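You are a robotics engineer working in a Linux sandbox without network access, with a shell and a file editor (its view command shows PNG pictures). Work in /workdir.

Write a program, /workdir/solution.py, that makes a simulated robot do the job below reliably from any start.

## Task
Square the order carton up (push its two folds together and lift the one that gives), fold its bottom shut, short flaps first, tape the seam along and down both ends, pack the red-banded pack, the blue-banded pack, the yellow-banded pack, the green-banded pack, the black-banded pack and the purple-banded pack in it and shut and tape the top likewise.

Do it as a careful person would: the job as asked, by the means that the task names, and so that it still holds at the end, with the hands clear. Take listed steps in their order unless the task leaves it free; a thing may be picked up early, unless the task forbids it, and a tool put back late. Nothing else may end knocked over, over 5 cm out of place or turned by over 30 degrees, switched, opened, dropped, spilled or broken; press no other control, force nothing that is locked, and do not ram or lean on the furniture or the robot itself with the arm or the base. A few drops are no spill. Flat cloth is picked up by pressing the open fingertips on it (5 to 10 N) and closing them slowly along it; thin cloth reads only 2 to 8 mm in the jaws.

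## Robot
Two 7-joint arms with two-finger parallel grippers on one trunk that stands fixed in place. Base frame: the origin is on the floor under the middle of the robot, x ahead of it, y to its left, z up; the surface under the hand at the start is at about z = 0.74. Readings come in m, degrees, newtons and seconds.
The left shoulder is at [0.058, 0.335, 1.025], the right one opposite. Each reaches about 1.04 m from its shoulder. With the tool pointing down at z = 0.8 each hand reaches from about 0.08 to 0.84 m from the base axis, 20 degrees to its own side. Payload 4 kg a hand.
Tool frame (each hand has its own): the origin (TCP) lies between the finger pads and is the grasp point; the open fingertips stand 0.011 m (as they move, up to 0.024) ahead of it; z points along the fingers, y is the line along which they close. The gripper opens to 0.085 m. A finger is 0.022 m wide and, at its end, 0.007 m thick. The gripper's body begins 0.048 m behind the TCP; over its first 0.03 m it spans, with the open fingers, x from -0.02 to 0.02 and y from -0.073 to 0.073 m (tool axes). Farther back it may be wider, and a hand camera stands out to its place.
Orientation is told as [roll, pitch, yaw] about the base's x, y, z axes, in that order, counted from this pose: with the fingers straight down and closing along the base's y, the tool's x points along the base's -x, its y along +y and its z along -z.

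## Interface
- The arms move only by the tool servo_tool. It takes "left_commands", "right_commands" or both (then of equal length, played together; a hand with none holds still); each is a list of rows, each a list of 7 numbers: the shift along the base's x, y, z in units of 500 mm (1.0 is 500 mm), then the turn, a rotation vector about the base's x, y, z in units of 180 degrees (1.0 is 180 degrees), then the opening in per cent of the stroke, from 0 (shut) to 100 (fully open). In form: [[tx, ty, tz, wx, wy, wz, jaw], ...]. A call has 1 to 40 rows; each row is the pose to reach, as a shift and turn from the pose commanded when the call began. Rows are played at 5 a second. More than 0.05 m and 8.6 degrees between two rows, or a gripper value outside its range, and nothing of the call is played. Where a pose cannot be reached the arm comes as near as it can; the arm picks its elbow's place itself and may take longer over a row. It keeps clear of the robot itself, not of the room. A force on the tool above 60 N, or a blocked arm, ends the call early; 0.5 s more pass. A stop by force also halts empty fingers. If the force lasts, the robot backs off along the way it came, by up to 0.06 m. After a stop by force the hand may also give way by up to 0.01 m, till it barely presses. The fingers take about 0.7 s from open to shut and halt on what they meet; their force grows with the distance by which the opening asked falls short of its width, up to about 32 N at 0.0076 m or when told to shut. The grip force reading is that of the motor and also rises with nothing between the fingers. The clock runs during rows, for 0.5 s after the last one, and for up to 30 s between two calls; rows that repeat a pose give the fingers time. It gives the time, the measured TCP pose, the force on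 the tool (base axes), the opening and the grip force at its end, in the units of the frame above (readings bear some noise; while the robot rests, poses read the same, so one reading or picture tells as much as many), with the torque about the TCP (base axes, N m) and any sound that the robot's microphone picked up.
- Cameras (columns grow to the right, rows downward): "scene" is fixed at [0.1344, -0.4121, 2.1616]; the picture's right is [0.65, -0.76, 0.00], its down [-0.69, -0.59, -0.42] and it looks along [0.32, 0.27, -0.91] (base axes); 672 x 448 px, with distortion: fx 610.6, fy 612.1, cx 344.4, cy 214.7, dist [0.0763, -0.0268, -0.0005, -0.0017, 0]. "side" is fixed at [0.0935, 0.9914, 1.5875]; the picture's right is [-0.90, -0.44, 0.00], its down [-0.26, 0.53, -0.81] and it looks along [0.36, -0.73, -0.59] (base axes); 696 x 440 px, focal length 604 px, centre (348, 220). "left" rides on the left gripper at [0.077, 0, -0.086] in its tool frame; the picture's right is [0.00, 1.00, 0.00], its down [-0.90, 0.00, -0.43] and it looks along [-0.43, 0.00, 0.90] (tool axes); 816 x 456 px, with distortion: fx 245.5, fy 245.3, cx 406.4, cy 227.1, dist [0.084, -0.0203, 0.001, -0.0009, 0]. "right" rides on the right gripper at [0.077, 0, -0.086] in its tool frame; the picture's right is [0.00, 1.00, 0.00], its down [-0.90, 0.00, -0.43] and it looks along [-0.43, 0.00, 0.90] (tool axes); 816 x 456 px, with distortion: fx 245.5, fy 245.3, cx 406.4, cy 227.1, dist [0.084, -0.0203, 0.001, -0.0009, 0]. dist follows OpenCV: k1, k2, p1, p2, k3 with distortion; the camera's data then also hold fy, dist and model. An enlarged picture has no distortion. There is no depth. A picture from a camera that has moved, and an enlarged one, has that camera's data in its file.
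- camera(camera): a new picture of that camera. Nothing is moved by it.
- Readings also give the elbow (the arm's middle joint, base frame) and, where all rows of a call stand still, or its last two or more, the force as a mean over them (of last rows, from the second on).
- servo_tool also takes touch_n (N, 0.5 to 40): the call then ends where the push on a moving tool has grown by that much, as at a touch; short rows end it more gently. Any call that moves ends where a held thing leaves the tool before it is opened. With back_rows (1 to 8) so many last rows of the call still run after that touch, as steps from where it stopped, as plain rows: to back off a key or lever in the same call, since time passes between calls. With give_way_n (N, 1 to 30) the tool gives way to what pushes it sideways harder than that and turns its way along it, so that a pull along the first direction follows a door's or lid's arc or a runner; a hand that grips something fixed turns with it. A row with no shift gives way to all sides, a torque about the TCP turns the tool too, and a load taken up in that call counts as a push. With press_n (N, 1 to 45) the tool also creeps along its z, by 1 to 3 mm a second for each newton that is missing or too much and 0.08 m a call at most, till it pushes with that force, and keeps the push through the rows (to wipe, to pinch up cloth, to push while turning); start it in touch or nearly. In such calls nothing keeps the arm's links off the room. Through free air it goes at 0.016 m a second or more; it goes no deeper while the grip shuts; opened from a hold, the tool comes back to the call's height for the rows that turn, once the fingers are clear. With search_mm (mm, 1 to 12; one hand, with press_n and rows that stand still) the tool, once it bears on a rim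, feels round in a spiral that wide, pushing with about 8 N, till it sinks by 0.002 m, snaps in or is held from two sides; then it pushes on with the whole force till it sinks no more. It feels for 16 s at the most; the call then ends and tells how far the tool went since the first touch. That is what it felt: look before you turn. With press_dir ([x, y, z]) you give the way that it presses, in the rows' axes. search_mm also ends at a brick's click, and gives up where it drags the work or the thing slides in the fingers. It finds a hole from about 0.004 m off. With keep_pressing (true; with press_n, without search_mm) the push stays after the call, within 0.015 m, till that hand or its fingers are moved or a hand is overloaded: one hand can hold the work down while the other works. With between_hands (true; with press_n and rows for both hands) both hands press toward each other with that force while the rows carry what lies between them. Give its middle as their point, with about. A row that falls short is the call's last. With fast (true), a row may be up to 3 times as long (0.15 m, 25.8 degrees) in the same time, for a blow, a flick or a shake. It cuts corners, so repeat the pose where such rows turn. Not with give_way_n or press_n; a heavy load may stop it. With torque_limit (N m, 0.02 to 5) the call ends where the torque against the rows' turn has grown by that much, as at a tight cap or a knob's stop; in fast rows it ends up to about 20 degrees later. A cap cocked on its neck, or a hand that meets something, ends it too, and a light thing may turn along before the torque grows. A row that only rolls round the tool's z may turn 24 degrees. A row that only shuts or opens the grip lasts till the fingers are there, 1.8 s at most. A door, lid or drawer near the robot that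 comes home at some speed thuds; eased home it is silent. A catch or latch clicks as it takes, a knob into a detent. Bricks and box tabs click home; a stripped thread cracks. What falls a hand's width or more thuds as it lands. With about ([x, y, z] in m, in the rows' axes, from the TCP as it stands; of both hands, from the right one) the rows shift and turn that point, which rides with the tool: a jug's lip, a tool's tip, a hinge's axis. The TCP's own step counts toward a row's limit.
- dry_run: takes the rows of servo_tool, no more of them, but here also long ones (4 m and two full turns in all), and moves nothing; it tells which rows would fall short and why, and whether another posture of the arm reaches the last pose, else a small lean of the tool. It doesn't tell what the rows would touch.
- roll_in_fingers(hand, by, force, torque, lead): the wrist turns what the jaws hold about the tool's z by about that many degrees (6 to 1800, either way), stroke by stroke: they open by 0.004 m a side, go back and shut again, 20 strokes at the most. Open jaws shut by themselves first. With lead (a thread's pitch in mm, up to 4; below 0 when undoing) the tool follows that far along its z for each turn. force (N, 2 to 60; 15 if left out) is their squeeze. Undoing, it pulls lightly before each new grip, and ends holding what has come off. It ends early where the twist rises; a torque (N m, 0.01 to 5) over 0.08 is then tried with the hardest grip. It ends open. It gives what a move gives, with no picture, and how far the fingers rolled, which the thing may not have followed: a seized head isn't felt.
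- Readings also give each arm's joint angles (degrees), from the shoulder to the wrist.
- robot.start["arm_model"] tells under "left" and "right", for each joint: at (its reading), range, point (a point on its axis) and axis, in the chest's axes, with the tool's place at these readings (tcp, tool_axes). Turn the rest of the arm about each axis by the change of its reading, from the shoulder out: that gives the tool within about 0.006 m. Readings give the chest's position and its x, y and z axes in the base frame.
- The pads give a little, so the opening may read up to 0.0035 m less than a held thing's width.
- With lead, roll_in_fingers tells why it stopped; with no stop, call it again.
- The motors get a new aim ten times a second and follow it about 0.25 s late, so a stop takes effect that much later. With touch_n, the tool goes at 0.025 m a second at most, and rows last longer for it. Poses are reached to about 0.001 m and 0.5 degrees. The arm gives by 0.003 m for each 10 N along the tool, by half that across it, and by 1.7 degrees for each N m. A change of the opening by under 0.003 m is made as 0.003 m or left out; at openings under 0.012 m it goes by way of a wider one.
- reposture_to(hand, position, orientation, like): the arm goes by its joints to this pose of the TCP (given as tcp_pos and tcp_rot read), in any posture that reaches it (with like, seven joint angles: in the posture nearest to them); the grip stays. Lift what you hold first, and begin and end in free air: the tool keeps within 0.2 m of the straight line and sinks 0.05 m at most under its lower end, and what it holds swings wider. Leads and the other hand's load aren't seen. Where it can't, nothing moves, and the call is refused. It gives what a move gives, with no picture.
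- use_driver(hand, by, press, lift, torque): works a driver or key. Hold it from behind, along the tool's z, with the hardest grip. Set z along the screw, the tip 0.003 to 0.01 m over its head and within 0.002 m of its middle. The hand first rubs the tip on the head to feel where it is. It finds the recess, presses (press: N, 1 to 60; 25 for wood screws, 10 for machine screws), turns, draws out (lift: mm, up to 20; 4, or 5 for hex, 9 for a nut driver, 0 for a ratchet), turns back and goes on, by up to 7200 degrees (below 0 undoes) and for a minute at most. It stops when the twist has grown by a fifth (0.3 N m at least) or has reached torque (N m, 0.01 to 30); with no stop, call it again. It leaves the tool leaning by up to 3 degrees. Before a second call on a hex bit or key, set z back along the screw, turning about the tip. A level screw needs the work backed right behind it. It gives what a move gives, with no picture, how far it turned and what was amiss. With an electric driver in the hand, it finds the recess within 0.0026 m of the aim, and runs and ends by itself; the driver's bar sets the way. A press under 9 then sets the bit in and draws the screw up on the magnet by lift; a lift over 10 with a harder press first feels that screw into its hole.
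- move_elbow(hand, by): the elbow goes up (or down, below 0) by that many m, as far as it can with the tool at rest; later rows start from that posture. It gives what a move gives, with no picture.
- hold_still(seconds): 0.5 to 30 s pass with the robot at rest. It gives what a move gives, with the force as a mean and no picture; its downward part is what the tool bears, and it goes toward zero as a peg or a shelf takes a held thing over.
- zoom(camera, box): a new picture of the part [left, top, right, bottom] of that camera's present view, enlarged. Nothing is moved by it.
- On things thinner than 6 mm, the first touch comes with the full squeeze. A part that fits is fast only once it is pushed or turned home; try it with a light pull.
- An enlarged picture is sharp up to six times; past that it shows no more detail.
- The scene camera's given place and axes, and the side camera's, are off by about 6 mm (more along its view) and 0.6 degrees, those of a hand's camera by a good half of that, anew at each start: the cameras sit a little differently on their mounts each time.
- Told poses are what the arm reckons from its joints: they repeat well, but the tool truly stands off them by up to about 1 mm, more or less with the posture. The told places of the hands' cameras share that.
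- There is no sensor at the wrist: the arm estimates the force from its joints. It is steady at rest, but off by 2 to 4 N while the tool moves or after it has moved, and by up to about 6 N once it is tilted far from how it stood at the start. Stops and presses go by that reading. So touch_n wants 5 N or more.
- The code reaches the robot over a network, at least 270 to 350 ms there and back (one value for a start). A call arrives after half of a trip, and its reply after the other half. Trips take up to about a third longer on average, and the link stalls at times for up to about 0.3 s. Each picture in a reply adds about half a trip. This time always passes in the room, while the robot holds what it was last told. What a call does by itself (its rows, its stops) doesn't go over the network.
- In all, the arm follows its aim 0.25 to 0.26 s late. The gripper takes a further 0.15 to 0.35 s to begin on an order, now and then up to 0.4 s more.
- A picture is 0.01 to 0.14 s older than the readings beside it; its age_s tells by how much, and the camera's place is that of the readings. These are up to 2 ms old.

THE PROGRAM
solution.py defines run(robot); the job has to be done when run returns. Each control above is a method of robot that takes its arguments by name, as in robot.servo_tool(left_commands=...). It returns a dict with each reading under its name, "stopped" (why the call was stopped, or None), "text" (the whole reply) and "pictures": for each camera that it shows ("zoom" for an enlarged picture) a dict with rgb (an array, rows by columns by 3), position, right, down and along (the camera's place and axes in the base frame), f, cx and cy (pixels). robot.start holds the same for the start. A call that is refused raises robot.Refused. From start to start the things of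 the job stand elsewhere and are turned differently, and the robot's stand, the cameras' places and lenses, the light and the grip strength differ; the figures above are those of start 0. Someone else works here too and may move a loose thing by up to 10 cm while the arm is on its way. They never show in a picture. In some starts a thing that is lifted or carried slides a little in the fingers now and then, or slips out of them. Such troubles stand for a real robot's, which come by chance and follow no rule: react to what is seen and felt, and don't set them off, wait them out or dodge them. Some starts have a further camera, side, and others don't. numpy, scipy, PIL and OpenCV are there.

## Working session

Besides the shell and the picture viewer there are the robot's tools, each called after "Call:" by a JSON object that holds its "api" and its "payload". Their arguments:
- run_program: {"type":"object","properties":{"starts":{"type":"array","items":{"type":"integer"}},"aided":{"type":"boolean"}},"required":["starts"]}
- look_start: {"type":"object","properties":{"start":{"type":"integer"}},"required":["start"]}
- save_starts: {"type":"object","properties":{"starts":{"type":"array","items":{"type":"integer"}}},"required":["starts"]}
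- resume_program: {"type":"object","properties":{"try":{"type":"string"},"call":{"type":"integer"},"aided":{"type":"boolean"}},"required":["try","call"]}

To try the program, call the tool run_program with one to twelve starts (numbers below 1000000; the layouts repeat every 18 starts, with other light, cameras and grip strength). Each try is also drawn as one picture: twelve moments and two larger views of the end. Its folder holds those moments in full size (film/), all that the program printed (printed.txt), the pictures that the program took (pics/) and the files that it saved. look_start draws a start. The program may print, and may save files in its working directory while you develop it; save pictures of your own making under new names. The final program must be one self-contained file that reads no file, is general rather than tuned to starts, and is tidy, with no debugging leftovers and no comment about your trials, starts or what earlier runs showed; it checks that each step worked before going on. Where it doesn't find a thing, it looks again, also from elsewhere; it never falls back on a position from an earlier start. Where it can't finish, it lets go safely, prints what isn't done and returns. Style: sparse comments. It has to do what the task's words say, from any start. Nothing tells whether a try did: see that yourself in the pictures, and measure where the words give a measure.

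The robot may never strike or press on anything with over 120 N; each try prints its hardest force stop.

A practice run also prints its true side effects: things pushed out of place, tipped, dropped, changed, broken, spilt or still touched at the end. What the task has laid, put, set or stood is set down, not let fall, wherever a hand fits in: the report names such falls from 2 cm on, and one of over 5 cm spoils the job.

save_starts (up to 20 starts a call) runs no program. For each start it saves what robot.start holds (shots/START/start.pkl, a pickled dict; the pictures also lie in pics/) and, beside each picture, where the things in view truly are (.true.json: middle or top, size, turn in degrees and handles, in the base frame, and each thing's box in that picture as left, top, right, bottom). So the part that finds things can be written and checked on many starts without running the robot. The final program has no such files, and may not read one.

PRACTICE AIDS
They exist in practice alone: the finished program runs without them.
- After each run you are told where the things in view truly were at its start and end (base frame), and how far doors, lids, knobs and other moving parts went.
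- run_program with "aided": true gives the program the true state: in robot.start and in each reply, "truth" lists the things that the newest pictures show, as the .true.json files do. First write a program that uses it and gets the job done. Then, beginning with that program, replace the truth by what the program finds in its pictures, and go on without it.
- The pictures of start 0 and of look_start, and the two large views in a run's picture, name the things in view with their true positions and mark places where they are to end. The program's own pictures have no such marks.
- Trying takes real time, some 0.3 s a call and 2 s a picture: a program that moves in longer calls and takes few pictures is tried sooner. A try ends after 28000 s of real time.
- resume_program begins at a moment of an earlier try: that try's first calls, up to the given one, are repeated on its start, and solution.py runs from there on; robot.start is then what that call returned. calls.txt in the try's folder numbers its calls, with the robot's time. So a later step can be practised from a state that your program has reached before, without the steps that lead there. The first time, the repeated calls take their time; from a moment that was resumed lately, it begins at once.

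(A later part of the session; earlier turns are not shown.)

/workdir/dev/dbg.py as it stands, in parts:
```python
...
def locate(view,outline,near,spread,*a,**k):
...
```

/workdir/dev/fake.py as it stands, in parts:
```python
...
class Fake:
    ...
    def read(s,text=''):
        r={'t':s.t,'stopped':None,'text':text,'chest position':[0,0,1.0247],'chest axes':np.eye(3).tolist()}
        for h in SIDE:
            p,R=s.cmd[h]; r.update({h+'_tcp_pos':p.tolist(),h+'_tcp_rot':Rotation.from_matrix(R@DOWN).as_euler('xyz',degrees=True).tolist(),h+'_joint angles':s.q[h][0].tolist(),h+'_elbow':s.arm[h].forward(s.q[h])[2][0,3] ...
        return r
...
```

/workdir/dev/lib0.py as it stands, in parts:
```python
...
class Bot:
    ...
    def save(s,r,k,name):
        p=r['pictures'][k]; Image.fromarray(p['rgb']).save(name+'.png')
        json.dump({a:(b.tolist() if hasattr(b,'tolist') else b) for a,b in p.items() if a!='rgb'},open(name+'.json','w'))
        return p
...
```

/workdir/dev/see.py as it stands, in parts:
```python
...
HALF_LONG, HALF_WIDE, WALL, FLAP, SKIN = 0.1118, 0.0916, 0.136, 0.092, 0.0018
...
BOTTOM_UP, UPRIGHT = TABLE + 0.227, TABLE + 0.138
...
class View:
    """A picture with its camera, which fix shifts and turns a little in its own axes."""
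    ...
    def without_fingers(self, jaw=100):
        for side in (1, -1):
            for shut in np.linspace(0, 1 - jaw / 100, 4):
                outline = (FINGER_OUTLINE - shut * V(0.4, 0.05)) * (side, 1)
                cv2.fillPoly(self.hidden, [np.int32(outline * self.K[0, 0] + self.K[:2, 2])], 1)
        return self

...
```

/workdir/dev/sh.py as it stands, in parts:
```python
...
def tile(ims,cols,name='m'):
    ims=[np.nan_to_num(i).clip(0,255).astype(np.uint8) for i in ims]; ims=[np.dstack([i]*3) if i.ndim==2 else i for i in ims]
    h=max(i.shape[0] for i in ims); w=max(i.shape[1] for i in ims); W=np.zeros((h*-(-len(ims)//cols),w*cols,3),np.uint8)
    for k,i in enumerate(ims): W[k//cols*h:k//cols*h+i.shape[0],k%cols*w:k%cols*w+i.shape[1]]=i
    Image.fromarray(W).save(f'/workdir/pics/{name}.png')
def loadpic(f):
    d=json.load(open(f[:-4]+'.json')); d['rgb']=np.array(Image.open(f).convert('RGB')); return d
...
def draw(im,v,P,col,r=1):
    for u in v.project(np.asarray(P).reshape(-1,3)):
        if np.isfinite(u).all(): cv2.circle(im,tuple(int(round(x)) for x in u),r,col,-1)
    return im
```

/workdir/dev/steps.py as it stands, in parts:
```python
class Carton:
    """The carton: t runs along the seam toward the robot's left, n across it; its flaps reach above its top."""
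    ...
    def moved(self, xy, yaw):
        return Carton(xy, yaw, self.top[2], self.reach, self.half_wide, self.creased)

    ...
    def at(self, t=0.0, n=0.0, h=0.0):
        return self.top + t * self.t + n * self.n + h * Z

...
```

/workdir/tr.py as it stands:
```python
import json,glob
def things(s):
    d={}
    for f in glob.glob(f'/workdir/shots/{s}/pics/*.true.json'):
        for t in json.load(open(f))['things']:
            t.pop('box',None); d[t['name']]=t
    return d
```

View /workdir/runs/068_start211/film.png

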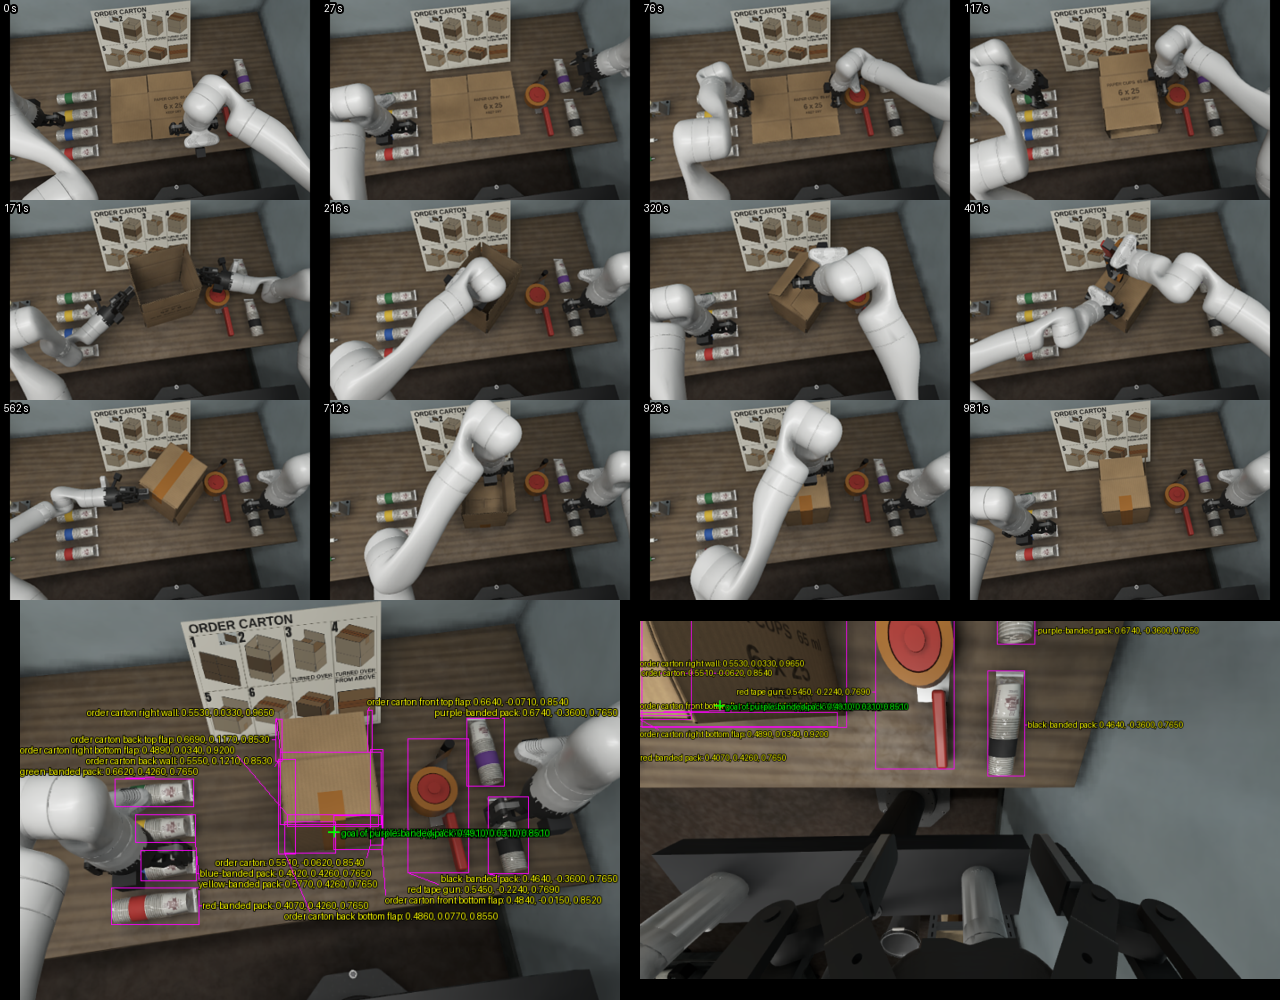

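```bash
cd /workdir && cat > pv <<'E'
#!/usr/bin/env python3
import sys,glob
from PIL import Image, ImageDraw
run,scale,cols=sys.argv[1],float(sys.argv[2]),int(sys.argv[3])
ims=[]
for n in sys.argv[4:]:
    f=(glob.glob(f'/workdir/runs/{run}/pics/{n}*.png')+glob.glob(f'/workdir/runs/{run}/{n}*.png'))[0]
    im=Image.open(f).convert('RGB')
    if im.size==(816,456): im=im.crop((108,0,708,340))
    im=im.resize((int(im.width*scale),int(im.height*scale)),Image.LANCZOS); ImageDraw.Draw(im).text((2,2),f.split('/')[-1],fill=(255,255,0)); ims.append(im)
w,h=max(i.width for i in ims),max(i.height for i in ims)
W=Image.new('RGB',(w*cols,h*-(-len(ims)//cols)))
for k,i in enumerate(ims): W.paste(i,(k%cols*w,k//cols*h))
W.save('/workdir/pics/m.png')
E
chmod +x pv; ./pv 068_start211 0.55 4 206 226 240 242 259 261 268 277 320 330 333 337; awk '{print $1":"$2":"substr($4,1,5)}' runs/068_start211/calls.txt | sed -n 155,245p | tr '\n' ' '
```

```text
155:516.2:repos 156:521.9:servo 157:523.3:move_ 158:524.7:servo 159:526.2:servo 160:527.8:servo 161:529.3:servo 162:530.5:servo 163:534.3:move_ 164:538.4:servo 165:542.8:servo 166:547.0:servo 167:547.3:camer 168:552.1:servo 169:553.8:move_ 170:554.8:servo 171:562.2:servo 172:569.7:repos 173:571.3:servo 174:573.4:servo 175:576.3:servo 176:578.8:servo 177:580.3:servo 178:581.9:servo 179:583.4:servo 180:585.0:servo 181:589.3:servo 182:597.0:repos 183:598.6:servo 184:601.2:servo 185:601.5:camer 186:607.5:servo 187:609.3:move_ 188:610.3:servo 189:619.6:repos 190:621.1:servo 191:623.3:servo 192:626.2:servo 193:633.1:servo 194:637.0:servo 195:642.4:repos 196:644.0:servo 197:648.2:servo 198:648.6:camer 199:651.5:servo 200:651.9:camer 201:655.2:move_ 202:657.2:servo 203:658.9:servo 204:660.6:servo 205:663.3:servo 206:665.1:move_ 207:666.1:servo 208:673.4:servo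 209:675.5:servo 210:678.5:servo 211:686.4:servo 212:690.6:servo 213:694.0:move_ 214:698.5:servo 215:703.9:servo 216:704.3:camer 217:707.5:servo 218:707.8:camer 219:711.7:move_ 220:715.8:servo 221:720.5:servo 222:723.3:move_ 223:724.3:servo 224:724.7:camer 225:729.9:servo 226:731.3:servo 227:732.4:servo 228:733.8:servo 229:734.9:servo 230:737.4:servo 231:740.8:servo 232:745.0:servo 233:745.4:camer 234:750.7:move_ 235:760.2:repos 236:765.6:servo 237:766.8:move_ 238:767.9:servo 239:775.5:servo 240:781.1:servo 241:782.7:servo 242:784.1:servo 243:785.2:servo 244:790.6:repos 245:793.0:move_ 
```

View /workdir/pics/m.png

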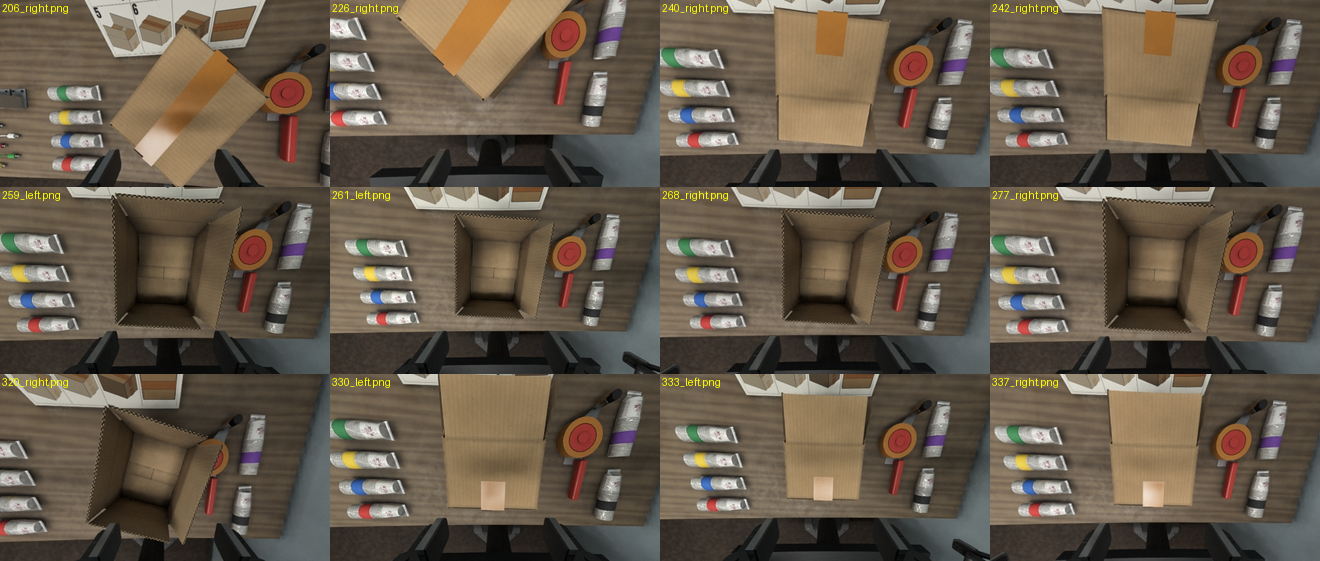

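```bash
cd /workdir && ls runs/068_start206/pics | grep png | sed 's/.png//' | tr '\n' ' ' | cut -c1-700; echo; ls runs/068_start209/pics | grep png | sed 's/.png//' | tail -34 | tr '\n' ' '; ls runs/068_start206/film runs/068_start209/film | tr '\n' ' '
```

```text
000_left 000_right 000_scene 000_side 001_left 002_right 007_left 009_left 012_left 018_right 020_right 023_right 028_left 029_right 049_right 052_right 072_left 074_left 084_left 093_left 111_right 114_right 122_left 124_right 132_left 164_right 167_left 170_right 173_right 175_right 179_right 181_right 183_right 186_left 188_left 190_left 193_left 201_right 203_left 206_right 209_right 211_right 213_right 215_right 218_right 221_left 223_left 225_left 227_left 236_right 238_left 240_right 244_right 246_right 248_right 250_right 252_right 255_left 258_left 260_left 263_left 271_right 273_left 275_right 279_right 281_right 283_right 285_right 287_right 291_left 293_left 296_left 298_left 306

256_left 258_left 260_left 264_left 267_left 276_left 278_left 280_left 284_left 288_left 297_left 303_right 305_right 309_right 312_right 322_right 324_right 326_right 337_right 339_right 350_right 352_right 354_right 365_right 367_right 369_right 379_right 381_right 383_right 394_right 396_right 398_right 408_right 410_right runs/068_start206/film: 00_0s.png 01_28s.png 02_93s.png 03_129s.png 04_165s.png 05_211s.png 06_310s.png 07_396s.png 08_496s.png 09_616s.png 10_855s.png 11_994s.png  runs/068_start209/film: 00_0s.png 01_44s.png 02_82s.png 03_142s.png 04_185s.png 05_267s.png 06_333s.png 07_466s.png 08_584s.png 09_804s.png 10_944s.png 11_1051s.png 
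```

```bash
cd /workdir && ./pv 068_start206 0.7 3 114 124 132 164 170 173 && cp pics/m.png pics/m1.png && ./pv 068_start209 0.55 4 002 303 322 324 326 337 339 352 354 398 408 410
```

```text
(no output)
```

View /workdir/pics/m1.png

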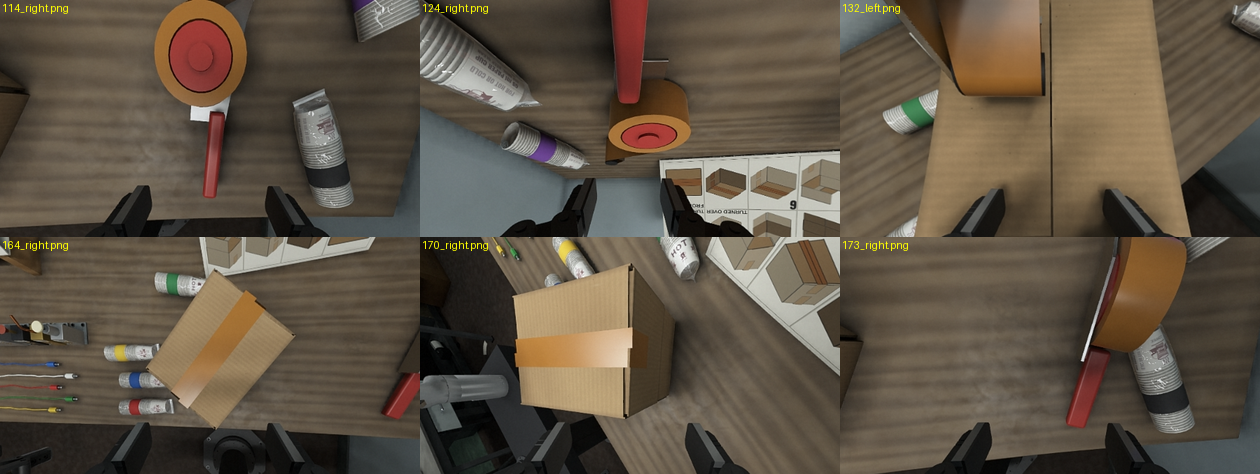

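View /workdir/pics/m.png

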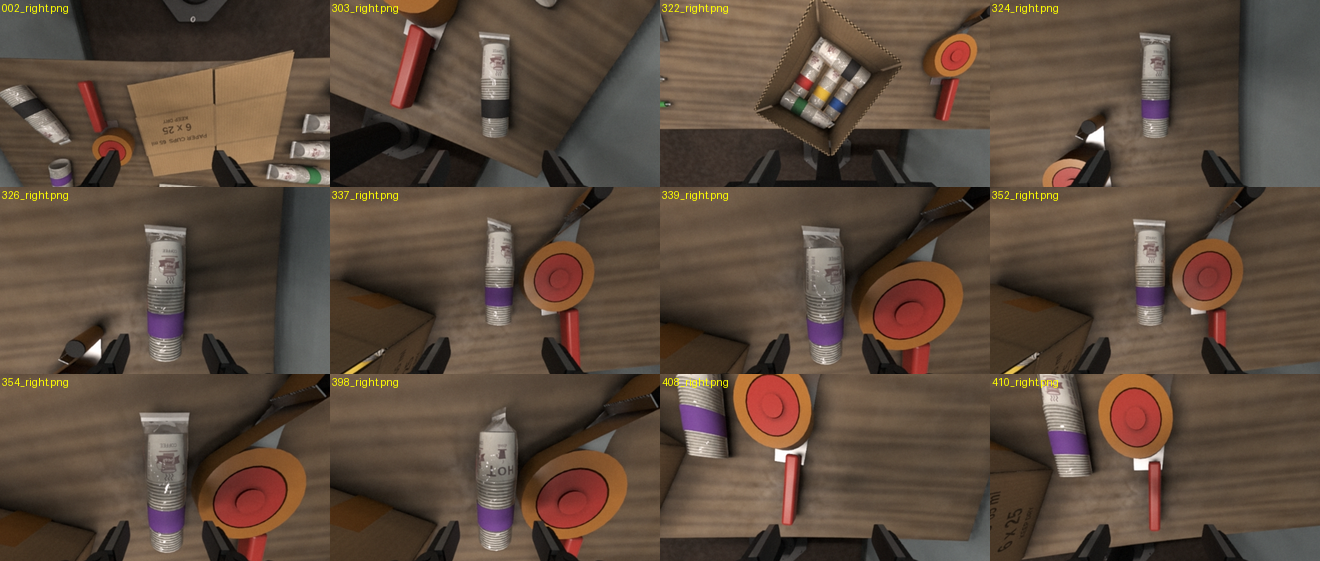

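```bash
cd /workdir
awk '{print $1":"$2":"substr($4,1,5)}' runs/068_start206/calls.txt | sed -n 108,145p | tr '\n' ' '; ./mk2 - 0 8
```

```text
108:360.1:move_ 109:361.1:servo 110:362.5:servo 111:365.7:servo 112:367.4:servo 113:375.5:servo 114:377.1:servo 115:379.4:servo 116:385.7:servo 117:388.0:servo 118:394.0:servo 119:396.0:move_ 120:397.8:servo 121:400.2:servo 122:402.0:hold_ 123:404.0:servo 124:405.2:servo 125:408.1:servo 126:414.3:servo 127:416.8:servo 128:420.0:move_ 129:425.7:servo 130:429.8:servo 131:430.1:camer 132:432.9:move_ 133:440.2:servo 134:440.5:camer 135:445.0:servo 136:445.3:camer 137:453.7:servo 138:458.4:servo 139:458.7:camer 140:462.2:servo 141:462.6:camer 142:465.9:move_ 143:468.5:servo 144:468.8:camer 145:473.3:servo 
```

Call:
{"api": "run_program", "payload": {"starts": [211,201,206], "aided": true}}

```text
start 211: the program ran to its end; ended at 612 s after 178 calls; force stops 0; side effects: none; picture: runs/069_start211/film.png
truly, at the start (base frame, m): order carton middle [0.583, 0.17, 0.742], turned -92.0 degrees; red-banded pack middle [0.407, 0.426, 0.765], turned 0.0 degrees; order carton inside top [0.521, 0.172, 0.833], turned -92.0 degrees; blue-banded pack middle [0.492, 0.426, 0.765], turned 0.0 degrees; yellow-banded pack middle [0.577, 0.426, 0.765], turned 0.0 degrees; green-banded pack middle [0.662, 0.426, 0.765], turned 0.0 degrees; black-banded pack middle [0.464, -0.36, 0.765], turned 90.0 degrees; purple-banded pack middle [0.674, -0.36, 0.765], turned 90.0 degrees; order carton back bottom flap middle [0.464, -0.006, 0.752], turned to 0.0 degrees (shut 90.0, open 0.0); order carton back wall middle [0.578, -0.01, 0.752], turned to 178.0 degrees (shut 90.0, open 0.0); order carton left bottom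 flap middle [0.474, 0.194, 0.749], turned to 0.0 degrees (shut 90.0, open 0.0); order carton front bottom flap middle [0.469, 0.174, 0.742], turned to 0.0 degrees (shut 90.0, open 0.0); white hose plug middle [0.505, 0.712, 0.748], turned -180.0 degrees; order carton left wall middle [0.584, 0.19, 0.749], turned to 2.0 degrees (shut 90.0, open 0.0); red tape gun middle [0.544, -0.225, 0.769], turned 0.0 degrees; green hose plug middle [0.425, 0.717, 0.748], turned -180.0 degrees
truly, at the end (base frame, m): order carton middle [0.579, -0.062, 0.81], turned 175.0 degrees; red-banded pack middle [0.407, 0.426, 0.765], turned 0.0 degrees; order carton inside top [0.588, 0.03, 0.748], turned 175.0 degrees; blue-banded pack middle [0.492, 0.426, 0.765], turned 0.0 degrees; yellow-banded pack middle [0.577, 0.426, 0.765], turned 0.0 degrees; green-banded pack middle [0.662, 0.426, 0.765], turned 0.0 degrees; black-banded pack middle [0.464, -0.36, 0.765], turned 90.0 degrees; purple-banded pack middle [0.674, -0.36, 0.765], turned 90.0 degrees; order carton right top flap middle [0.474, 0.04, 0.92], turned to 0.0 degrees (shut 90.0, open 0.0); order carton front top flap middle [0.579, -0.062, 0.924], turned to 0.2 degrees (shut 90.0, open 0.0); order carton back top flap middle [0.591, 0.121, 0.924], turned to 1.0 degrees (shut 90.0, open 0.0); order carton left top flap middle [0.697, 0.019, 0.92], turned to 0.0 degrees (shut 90.0, open 0.0); order carton right wall middle [0.474, 0.04, 0.81], turned to 88.4 degrees (shut 90.0, open 0.0); order carton back wall middle [0.592, 0.122, 0.81], turned to 91.6 degrees (shut 90.0, open 0.0); red tape gun middle [0.602, -0.225, 0.769], turned 0.0 degrees; order carton left wall middle [0.697, 0.019, 0.81], turned to 88.4 degrees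 (shut 90.0, open 0.0)
truly, parts that move: order carton back bottom flap turns from 90 (shut) to 0 (open) degrees: 0 at the start, 0 to 90.3 on the way, 90.1 at the end; order carton back wall turns from 90 (shut) to 0 (open) degrees: 178 at the start, 45 to 178 on the way, 91.6 at the end; order carton left bottom flap turns from 90 (shut) to 0 (open) degrees: 0 at the start, -0.2 to 99.3 on the way, 89.8 at the end; order carton front bottom flap turns from 90 (shut) to 0 (open) degrees: 0 at the start, 0 to 90.4 on the way, 90.1 at the end; order carton left wall turns from 90 (shut) to 0 (open) degrees: 2 at the start, 2 to 135 on the way, 88.4 at the end; order carton left top flap turns from 90 (shut) to 0 (open) degrees: 0 at the start, 0 to 0 on the way, 0 at the end; order carton front top flap turns from 90 (shut) to 0 (open) degrees: 0 at the start, -0.6 to 1.1 on the way, 0.2 at the end; order carton back top flap turns from 90 (shut) to 0 (open) degrees: 0 at the start, 0 to 2.7 on the way, 1 at the end
7@164 troubles 0

start 201: the program ran to its end; ended at 539 s after 159 calls; force stops 0; side effects: none; picture: runs/069_start201/film.png
truly, at the start (base frame, m): order carton middle [0.66, 0.043, 0.742], turned -112.0 degrees; red-banded pack middle [0.507, 0.276, 0.765], turned 0.0 degrees; order carton inside top [0.603, 0.067, 0.833], turned -112.0 degrees; blue-banded pack middle [0.596, 0.292, 0.765], turned -1.0 degrees; yellow-banded pack middle [0.677, 0.276, 0.765], turned 0.0 degrees; green-banded pack middle [0.765, 0.275, 0.765], turned -6.0 degrees; black-banded pack middle [0.576, -0.552, 0.765], turned 87.0 degrees; purple-banded pack middle [0.851, -0.538, 0.765], turned 71.0 degrees; order carton back wall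 middle [0.591, -0.123, 0.752], turned to 178.0 degrees (shut 90.0, open 0.0); order carton back bottom flap middle [0.486, -0.079, 0.752], turned to 0.0 degrees (shut 90.0, open 0.0); order carton back top flap middle [0.697, -0.166, 0.752], turned to 0.0 degrees (shut 90.0, open 0.0); red tape gun middle [0.634, -0.358, 0.769], turned -9.0 degrees; order carton front bottom flap middle [0.555, 0.087, 0.742], turned to 0.0 degrees (shut 90.0, open 0.0); order carton left wall middle [0.668, 0.062, 0.749], turned to 2.0 degrees (shut 90.0, open 0.0); order carton left bottom flap middle [0.566, 0.104, 0.749], turned to 0.0 degrees (shut 90.0, open 0.0); order carton front top flap middle [0.765, 0.0, 0.742], turned to 0.0 degrees (shut 90.0, open 0.0)
truly, at the end (base frame, m): order carton middle [0.573, -0.06, 0.81], turned 174.0 degrees; red-banded pack middle [0.507, 0.276, 0.765], turned 0.0 degrees; order carton inside top [0.582, 0.031, 0.748], turned 174.0 degrees; blue-banded pack middle [0.596, 0.292, 0.765], turned -1.0 degrees; yellow-banded pack middle [0.677, 0.28, 0.765], turned 0.0 degrees; green-banded pack middle [0.765, 0.275, 0.765], turned -6.0 degrees; black-banded pack middle [0.576, -0.552, 0.765], turned 87.0 degrees; purple-banded pack middle [0.851, -0.538, 0.765], turned 71.0 degrees; order carton right top flap middle [0.469, 0.043, 0.92], turned to 0.0 degrees (shut 90.0, open 0.0); order carton front top flap middle [0.573, -0.06, 0.924], turned to -0.1 degrees (shut 90.0, open 0.0); order carton back top flap middle [0.587, 0.122, 0.924], turned to 1.0 degrees (shut 90.0, open 0.0); order carton left top flap middle [0.691, 0.02, 0.92], turned to 0.0 degrees (shut 90.0, open 0.0); order carton right wall middle [0.469, 0.043, 0.81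], turned to 88.6 degrees (shut 90.0, open 0.0); order carton back wall middle [0.587, 0.123, 0.81], turned to 91.4 degrees (shut 90.0, open 0.0); order carton left wall middle [0.691, 0.02, 0.81], turned to 88.6 degrees (shut 90.0, open 0.0); red tape gun middle [0.637, -0.36, 0.769], turned -10.0 degrees
truly, parts that move: order carton back wall turns from 90 (shut) to 0 (open) degrees: 178 at the start, 45 to 178 on the way, 91.4 at the end; order carton back bottom flap turns from 90 (shut) to 0 (open) degrees: 0 at the start, 0 to 90.3 on the way, 90.1 at the end; order carton back top flap turns from 90 (shut) to 0 (open) degrees: 0 at the start, 0 to 2.7 on the way, 1 at the end; order carton front bottom flap turns from 90 (shut) to 0 (open) degrees: 0 at the start, 0 to 90.5 on the way, 90.1 at the end; order carton left wall turns from 90 (shut) to 0 (open) degrees: 2 at the start, 2 to 135 on the way, 88.6 at the end; order carton left bottom flap turns from 90 (shut) to 0 (open) degrees: 0 at the start, 0 to 99 on the way, 89.8 at the end; order carton front top flap turns from 90 (shut) to 0 (open) degrees: 0 at the start, -0.1 to 0.9 on the way, -0.1 at the end; order carton right wall turns from 90 (shut) to 0 (open) degrees: 2 at the start, 2 to 135 on the way, 88.6 at the end
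7@147 troubles 0

start 206: the program ran to its end; ended at 540 s after 156 calls; force stops 0; side effects: none; picture: runs/069_start206/film.png
truly, at the start (base frame, m): order carton middle [0.567, 0.004, 0.742], turned -66.0 degrees; red-banded pack middle [0.455, 0.28, 0.765], turned 2.0 degrees; order carton inside top [0.51, -0.021, 0.833], turned -66.0 degrees; blue-banded pack middle [0.542, 0.276, 0.765], turned 0.0 degrees; yellow-banded pack middle [0.63, 0.32, 0.765], turned 1.0 degrees; green-banded pack middle [0.771, 0.157, 0.765], turned -16.0 degrees; black-banded pack middle [0.517, -0.532, 0.765], turned 109.0 degrees; purple-banded pack middle [0.746, -0.553, 0.765], turned 113.0 degrees; order carton back bottom flap middle [0.535, -0.206, 0.752], turned to 0.0 degrees (shut 90.0, open 0.0); order carton front bottom flap middle [0.463, -0.041, 0.742], turned to 0.0 degrees (shut 90.0, open 0.0); order carton left bottom flap middle [0.458, -0.021, 0.749], turned to 0.0 degrees (shut 90.0, open 0.0); order carton back wall middle [0.639, -0.161, 0.752], turned to 178.0 degrees (shut 90.0, open 0.0); order carton left wall middle [0.559, 0.022, 0.749], turned to 2.0 degrees (shut 90.0, open 0.0); red tape gun middle [0.61, -0.349, 0.769], turned -2.0 degrees; order carton left top flap middle [0.66, 0.066, 0.749], turned to 0.0 degrees (shut 90.0, open 0.0)
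truly, at the end (base frame, m): order carton middle [0.579, -0.06, 0.81], turned 174.0 degrees; red-banded pack middle [0.455, 0.28, 0.765], turned 2.0 degrees; order carton inside top [0.588, 0.032, 0.748], turned 174.0 degrees; blue-banded pack middle [0.542, 0.276, 0.765], turned 0.0 degrees; yellow-banded pack middle [0.63, 0.32, 0.765], turned 1.0 degrees; green-banded pack middle [0.798, 0.152, 0.766], turned 171.0 degrees; black-banded pack middle [0.517, -0.532, 0.765], turned 109.0 degrees; purple-banded pack middle [0.746, -0.553, 0.765], turned 113.0 degrees; order carton right top flap middle [0.474, 0.042, 0.92], turned to 0.0 degrees (shut 90.0, open 0.0); order carton front top flap middle [0.579, -0.06, 0.924], turned to -0.1 degrees (shut 90.0, open 0.0); order carton back top flap middle [0.593, 0.122, 0.924], turned to 1.4 degrees (shut 90.0, open 0.0); order carton left top flap middle [0.697, 0.021, 0.92], turned to 0.0 degrees (shut 90.0, open 0.0); order carton right wall middle [0.475, 0.043, 0.81], turned to 88.6 degrees (shut 90.0, open 0.0); order carton back wall middle [0.593, 0.123, 0.81], turned to 91.4 degrees (shut 90.0, open 0.0); red tape gun middle [0.606, -0.365, 0.769], turned -6.0 degrees; order carton left wall middle [0.697, 0.021, 0.81], turned to 88.6 degrees (shut 90.0, open 0.0)
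truly, parts that move: order carton back bottom flap turns from 90 (shut) to 0 (open) degrees: 0 at the start, 0 to 90.3 on the way, 90.1 at the end; order carton front bottom flap turns from 90 (shut) to 0 (open) degrees: 0 at the start, 0 to 90.5 on the way, 90.1 at the end; order carton left bottom flap turns from 90 (shut) to 0 (open) degrees: 0 at the start, 0 to 99.8 on the way, 89.8 at the end; order carton back wall turns from 90 (shut) to 0 (open) degrees: 178 at the start, 45 to 178 on the way, 91.4 at the end; order carton left wall turns from 90 (shut) to 0 (open) degrees: 2 at the start, 2 to 135 on the way, 88.6 at the end; order carton left top flap turns from 90 (shut) to 0 (open) degrees: 0 at the start, 0 to 0 on the way, 0 at the end; order carton front top flap turns from 90 (shut) to 0 (open) degrees: 0 at the start, -0.8 to 0.4 on the way, -0.1 at the end; order carton back top flap turns from 90 (shut) to 0 (open) degrees: 0 at the start, 0 to 2.7 on the way, 1.4 at the end
7@144 troubles 0
```

```bash
cd /workdir && awk '{print $1":"$2":"substr($4,1,5)}' runs/068_start211/calls.txt | sed -n 140,160p | tr '\n' ' '; echo; sed -n '/^== 5/,/^== 7/p' runs/069_start211/log.txt | cut -c1-140 | tail -22; cat > /tmp/a.py <<'E'
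exec(open('/workdir/dev/sh.py').read())
ref=pickle.load(open(sorted(glob.glob('/workdir/runs/069_start211/v15*.pkl'))[-1],'rb')); print(ref['hand'],ref['carton']['top'],ref['carton']['yaw'])
c=Carton(ref['carton']['top'],ref['carton']['yaw'],BOTTOM_UP,0)
ims=[]
for n in (187,206,226):
    p=loadpic('/workdir/runs/068_start211/pics/%03d_right.png'%n); v=View(p,ref['fix'],ref['gain']).without_fingers()
    f=c.locate(v); print(n,v.place,f); k=c.moved(f.place,f.yaw)
    im=p['rgb'].copy(); draw(im,v,[k.at(a*HALF_LONG,b*HALF_WIDE) for a in (1,-1) for b in (1,-1)],(0,255,0),4); ims.append(im[:340,150:650])
tile(ims,3)
E
python3 /tmp/a.py
```

```text
140:460.5:servo 141:463.3:servo 142:465.1:servo 143:473.5:servo 144:473.8:camer 145:481.1:repos 146:482.7:servo 147:483.1:camer 148:491.7:servo 149:495.9:servo 150:496.3:camer 151:500.8:move_ 152:505.1:servo 153:507.3:move_ 154:508.4:servo 155:516.2:repos 156:521.9:servo 157:523.3:move_ 158:524.7:servo 159:526.2:servo 160:527.8:servo 
top 7.1 #125 | l [522  89 984] F[ 1.2 -0.8 19. ] w80 | r [ 657  -32 1176] F[-0.2 -0.1  1.9] w22
mid 8.2 #126 | l [521  89 984] F[ 0.9 -0.7 18.9] w80 | r [ 572   42 1176] F[-0.4 -0.9  3. ] w22
  elbow right -0.02 [ -3  23 -59  83  44  44 -13]
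second #132 | l [592 135 990] F[-2.1  3.4 16.6] w0 | r [ 380  212 1084] F[-0.8  0.1 -3.2] w22
far #134 | l [594 135 990] F[-0.2  1.3 16.2] w0 | r [ 389  204 1034] F[-3.4  4.2 -2.1] w22
  #135 servo heard: snap
off #135 | l [594 135 990] F[-0.7  1.8 16.8] w0 | r [ 583   34 1242] F[-1.9  0.2 -3.5] w22
  elbow right 0.024 [  1  21 -46  68  15  53   8]
    moved #139 red tape [0.602, -0.225, 0.793] 0.0 2
    moved #140 red tape [0.602, -0.225, 0.77] 0.0 1
  swing right [-11  69 -81  21  28 107  17] off 1
== 6 tip it on its end #147 t486
   see #150 locate [0.587 0.032] 49/0.0 (70) err [-1.9 -0.2] -0.3
  elbow left 0.052 [-44  13 -52  95  10  78 -10]
  elbow left 0.057 [-30  76 -38  63 -48  83  35]
  swing right [ 47  36  14  43  -2  95 -36] off 1
squeeze 8.4 #158 | l [625 156 915] F[3.3 8.  2.3] w51 | r [491 -36 914] F[-7.5 -8.1  0.9] w52
    moved #159 order ca [0.621, -0.063, 0.861] 117.0 88
turned #159 | l [656 141 918] F[2.6 6.9 1.1] w51 | r [636 -91 917] F[-2.6 -6.9  0.5] w52
  elbow left -0.062 [-28  64 -53  60  -6  72 -86]
   see #164 locate [0.585 0.028] 87/0.0 (66) err [-45.2  -0.5] -88.3
== 7 stand it upright #164 t554
right [0.588 0.032 0.967] 48.77
187 [0.589 0.033 1.23 ] Fit(place=array([0.589, 0.032, 0.969]), yaw=np.float64(48.760000000000005), skew=np.float64(0.0), score=np.float64(0.6998082478841146))
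206 [0.586 0.048 1.216] Fit(place=array([ 0.508, -0.032,  0.969]), yaw=np.float64(49.13), skew=np.float64(0.0), score=np.float64(0.7051674627488659))
226 [ 0.508 -0.029  1.229] Fit(place=array([ 0.63 , -0.019,  0.969]), yaw=np.float64(46.800000000000004), skew=np.float64(0.0), score=np.float64(0.8032823311266049))
```

View /workdir/pics/m.png

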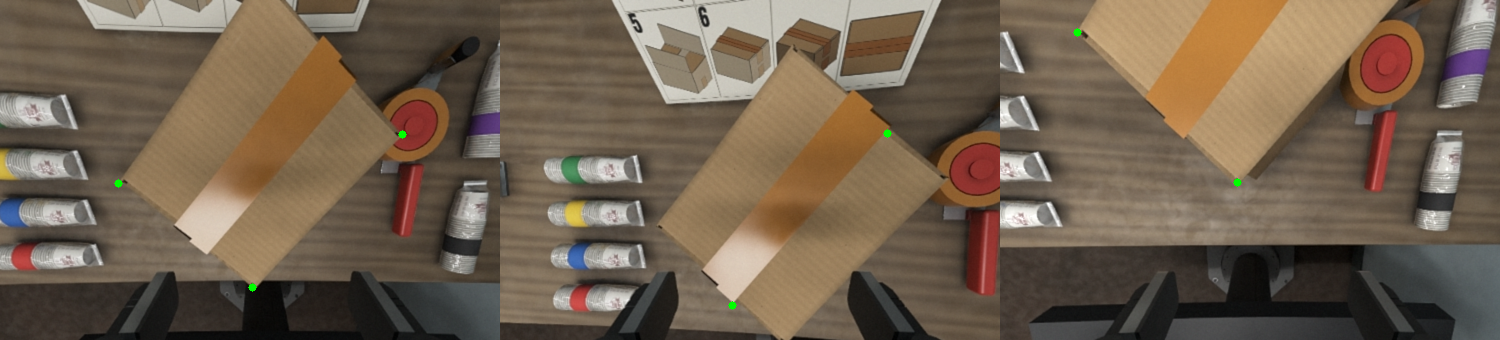

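```bash
cd /workdir; cat > solution.py <<'E'
def run(robot):
    s = robot.start
    for h in ("left", "right"):
        print(s[h + "_joint angles"], s[h + "_elbow"], s[h + "_tcp_pos"], s[h + "_ft_force"])
E
grep "wall" runs/069_start211/log.txt
```

```text
   wall -0.497 spot [0.585 0.03 ] scores 78 80 71 83 89 92 92 96 97
```

Call:
{"api": "resume_program", "payload": {"try": "068_start211", "call": 156}}

```text
start 211: the program ran to its end; ended at 522 s after 0 calls; force stops 0; side effects: order carton front bottom is still touched; picture: runs/070_start211/film.png
truly, at the start (base frame, m): order carton middle [0.583, 0.17, 0.742], turned -92.0 degrees; red-banded pack middle [0.407, 0.426, 0.765], turned 0.0 degrees; order carton inside top [0.521, 0.172, 0.833], turned -92.0 degrees; blue-banded pack middle [0.492, 0.426, 0.765], turned 0.0 degrees; yellow-banded pack middle [0.577, 0.426, 0.765], turned 0.0 degrees; green-banded pack middle [0.662, 0.426, 0.765], turned 0.0 degrees; black-banded pack middle [0.464, -0.36, 0.765], turned 90.0 degrees; purple-banded pack middle [0.674, -0.36, 0.765], turned 90.0 degrees; order carton back bottom flap middle [0.464, -0.006, 0.752], turned to 0.0 degrees (shut 90.0, open 0.0); order carton back wall middle [0.578, -0.01, 0.752], turned to 178.0 degrees (shut 90.0, open 0.0); order carton left bottom flap middle [0.474, 0.194, 0.749], turned to 0.0 degrees (shut 90.0, open 0.0); order carton front bottom flap middle [0.469, 0.174, 0.742], turned to 0.0 degrees (shut 90.0, open 0.0); white hose plug middle [0.505, 0.712, 0.748], turned -180.0 degrees; order carton left wall middle [0.584, 0.19, 0.749], turned to 2.0 degrees (shut 90.0, open 0.0); red tape gun middle [0.544, -0.225, 0.769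], turned 0.0 degrees; green hose plug middle [0.425, 0.717, 0.748], turned -180.0 degrees
truly, at the end (base frame, m): order carton middle [0.539, -0.015, 0.889], turned -41.0 degrees; red-banded pack middle [0.407, 0.426, 0.765], turned 0.0 degrees; order carton inside top [0.587, 0.041, 0.971], turned -41.0 degrees; blue-banded pack middle [0.492, 0.426, 0.765], turned 0.0 degrees; yellow-banded pack middle [0.577, 0.426, 0.765], turned 0.0 degrees; green-banded pack middle [0.662, 0.426, 0.765], turned 0.0 degrees; black-banded pack middle [0.464, -0.36, 0.765], turned 90.0 degrees; purple-banded pack middle [0.674, -0.36, 0.765], turned 90.0 degrees; order carton front bottom flap middle [0.557, 0.006, 0.966], turned to 90.2 degrees (shut 90.0, open 0.0); order carton left bottom flap middle [0.538, 0.081, 0.973], turned to 89.9 degrees (shut 90.0, open 0.0); order carton back wall middle [0.658, 0.117, 0.933], turned to 91.5 degrees (shut 90.0, open 0.0); order carton right bottom flap middle [0.64, -0.003, 0.974], turned to 89.9 degrees (shut 90.0, open 0.0); order carton back bottom flap middle [0.619, 0.071, 0.988], turned to 90.2 degrees (shut 90.0, open 0.0); order carton left wall middle [0.514, 0.124, 0.911], turned to 88.5 degrees (shut 90.0, open 0.0); order carton back top flap middle [0.676, 0.137, 0.822], turned to 0.9 degrees (shut 90.0, open 0.0); order carton right wall middle [0.684, -0.022, 0.911], turned to 88.5 degrees (shut 90.0, open 0.0)
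truly, parts that move: order carton back bottom flap turns from 90 (shut) to 0 (open) degrees: 0 at the start, 0 to 90.3 on the way, 90.2 at the end; order carton back wall turns from 90 (shut) to 0 (open) degrees: 178 at the start, 45 to 178 on the way, 91.5 at the end; order carton left bottom flap turns from 90 (shut) to 0 (open) degrees: 0 at the start, -0.2 to 99.4 on the way, 89.9 at the end; order carton front bottom flap turns from 90 (shut) to 0 (open) degrees: 0 at the start, 0 to 90.4 on the way, 90.2 at the end; order carton left wall turns from 90 (shut) to 0 (open) degrees: 2 at the start, 2 to 135 on the way, 88.5 at the end; order carton left top flap turns from 90 (shut) to 0 (open) degrees: 0 at the start, 0 to 3.4 on the way, 3.4 at the end; order carton front top flap turns from 90 (shut) to 0 (open) degrees: 0 at the start, -38.7 to 1.3 on the way, -38.7 at the end; order carton back top flap turns from 90 (shut) to 0 (open) degrees: 0 at the start, 0 to 3.1 on the way, 0.9 at the end
[-23.2, 78.9, -18.2, 42.4, -63.1, 100.5, 29.8] [0.437, 0.498, 1.1081] [0.6933, 0.2269, 0.9556] [-0.3, 4.4, 3.3]
[-11.5, 55.4, -18.7, 109.5, -91.6, 76.8, 76.7] [0.3973, -0.4051, 1.2649] [0.5191, -0.0126, 0.9934] [-0.7, -7.9, 47.1]
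```

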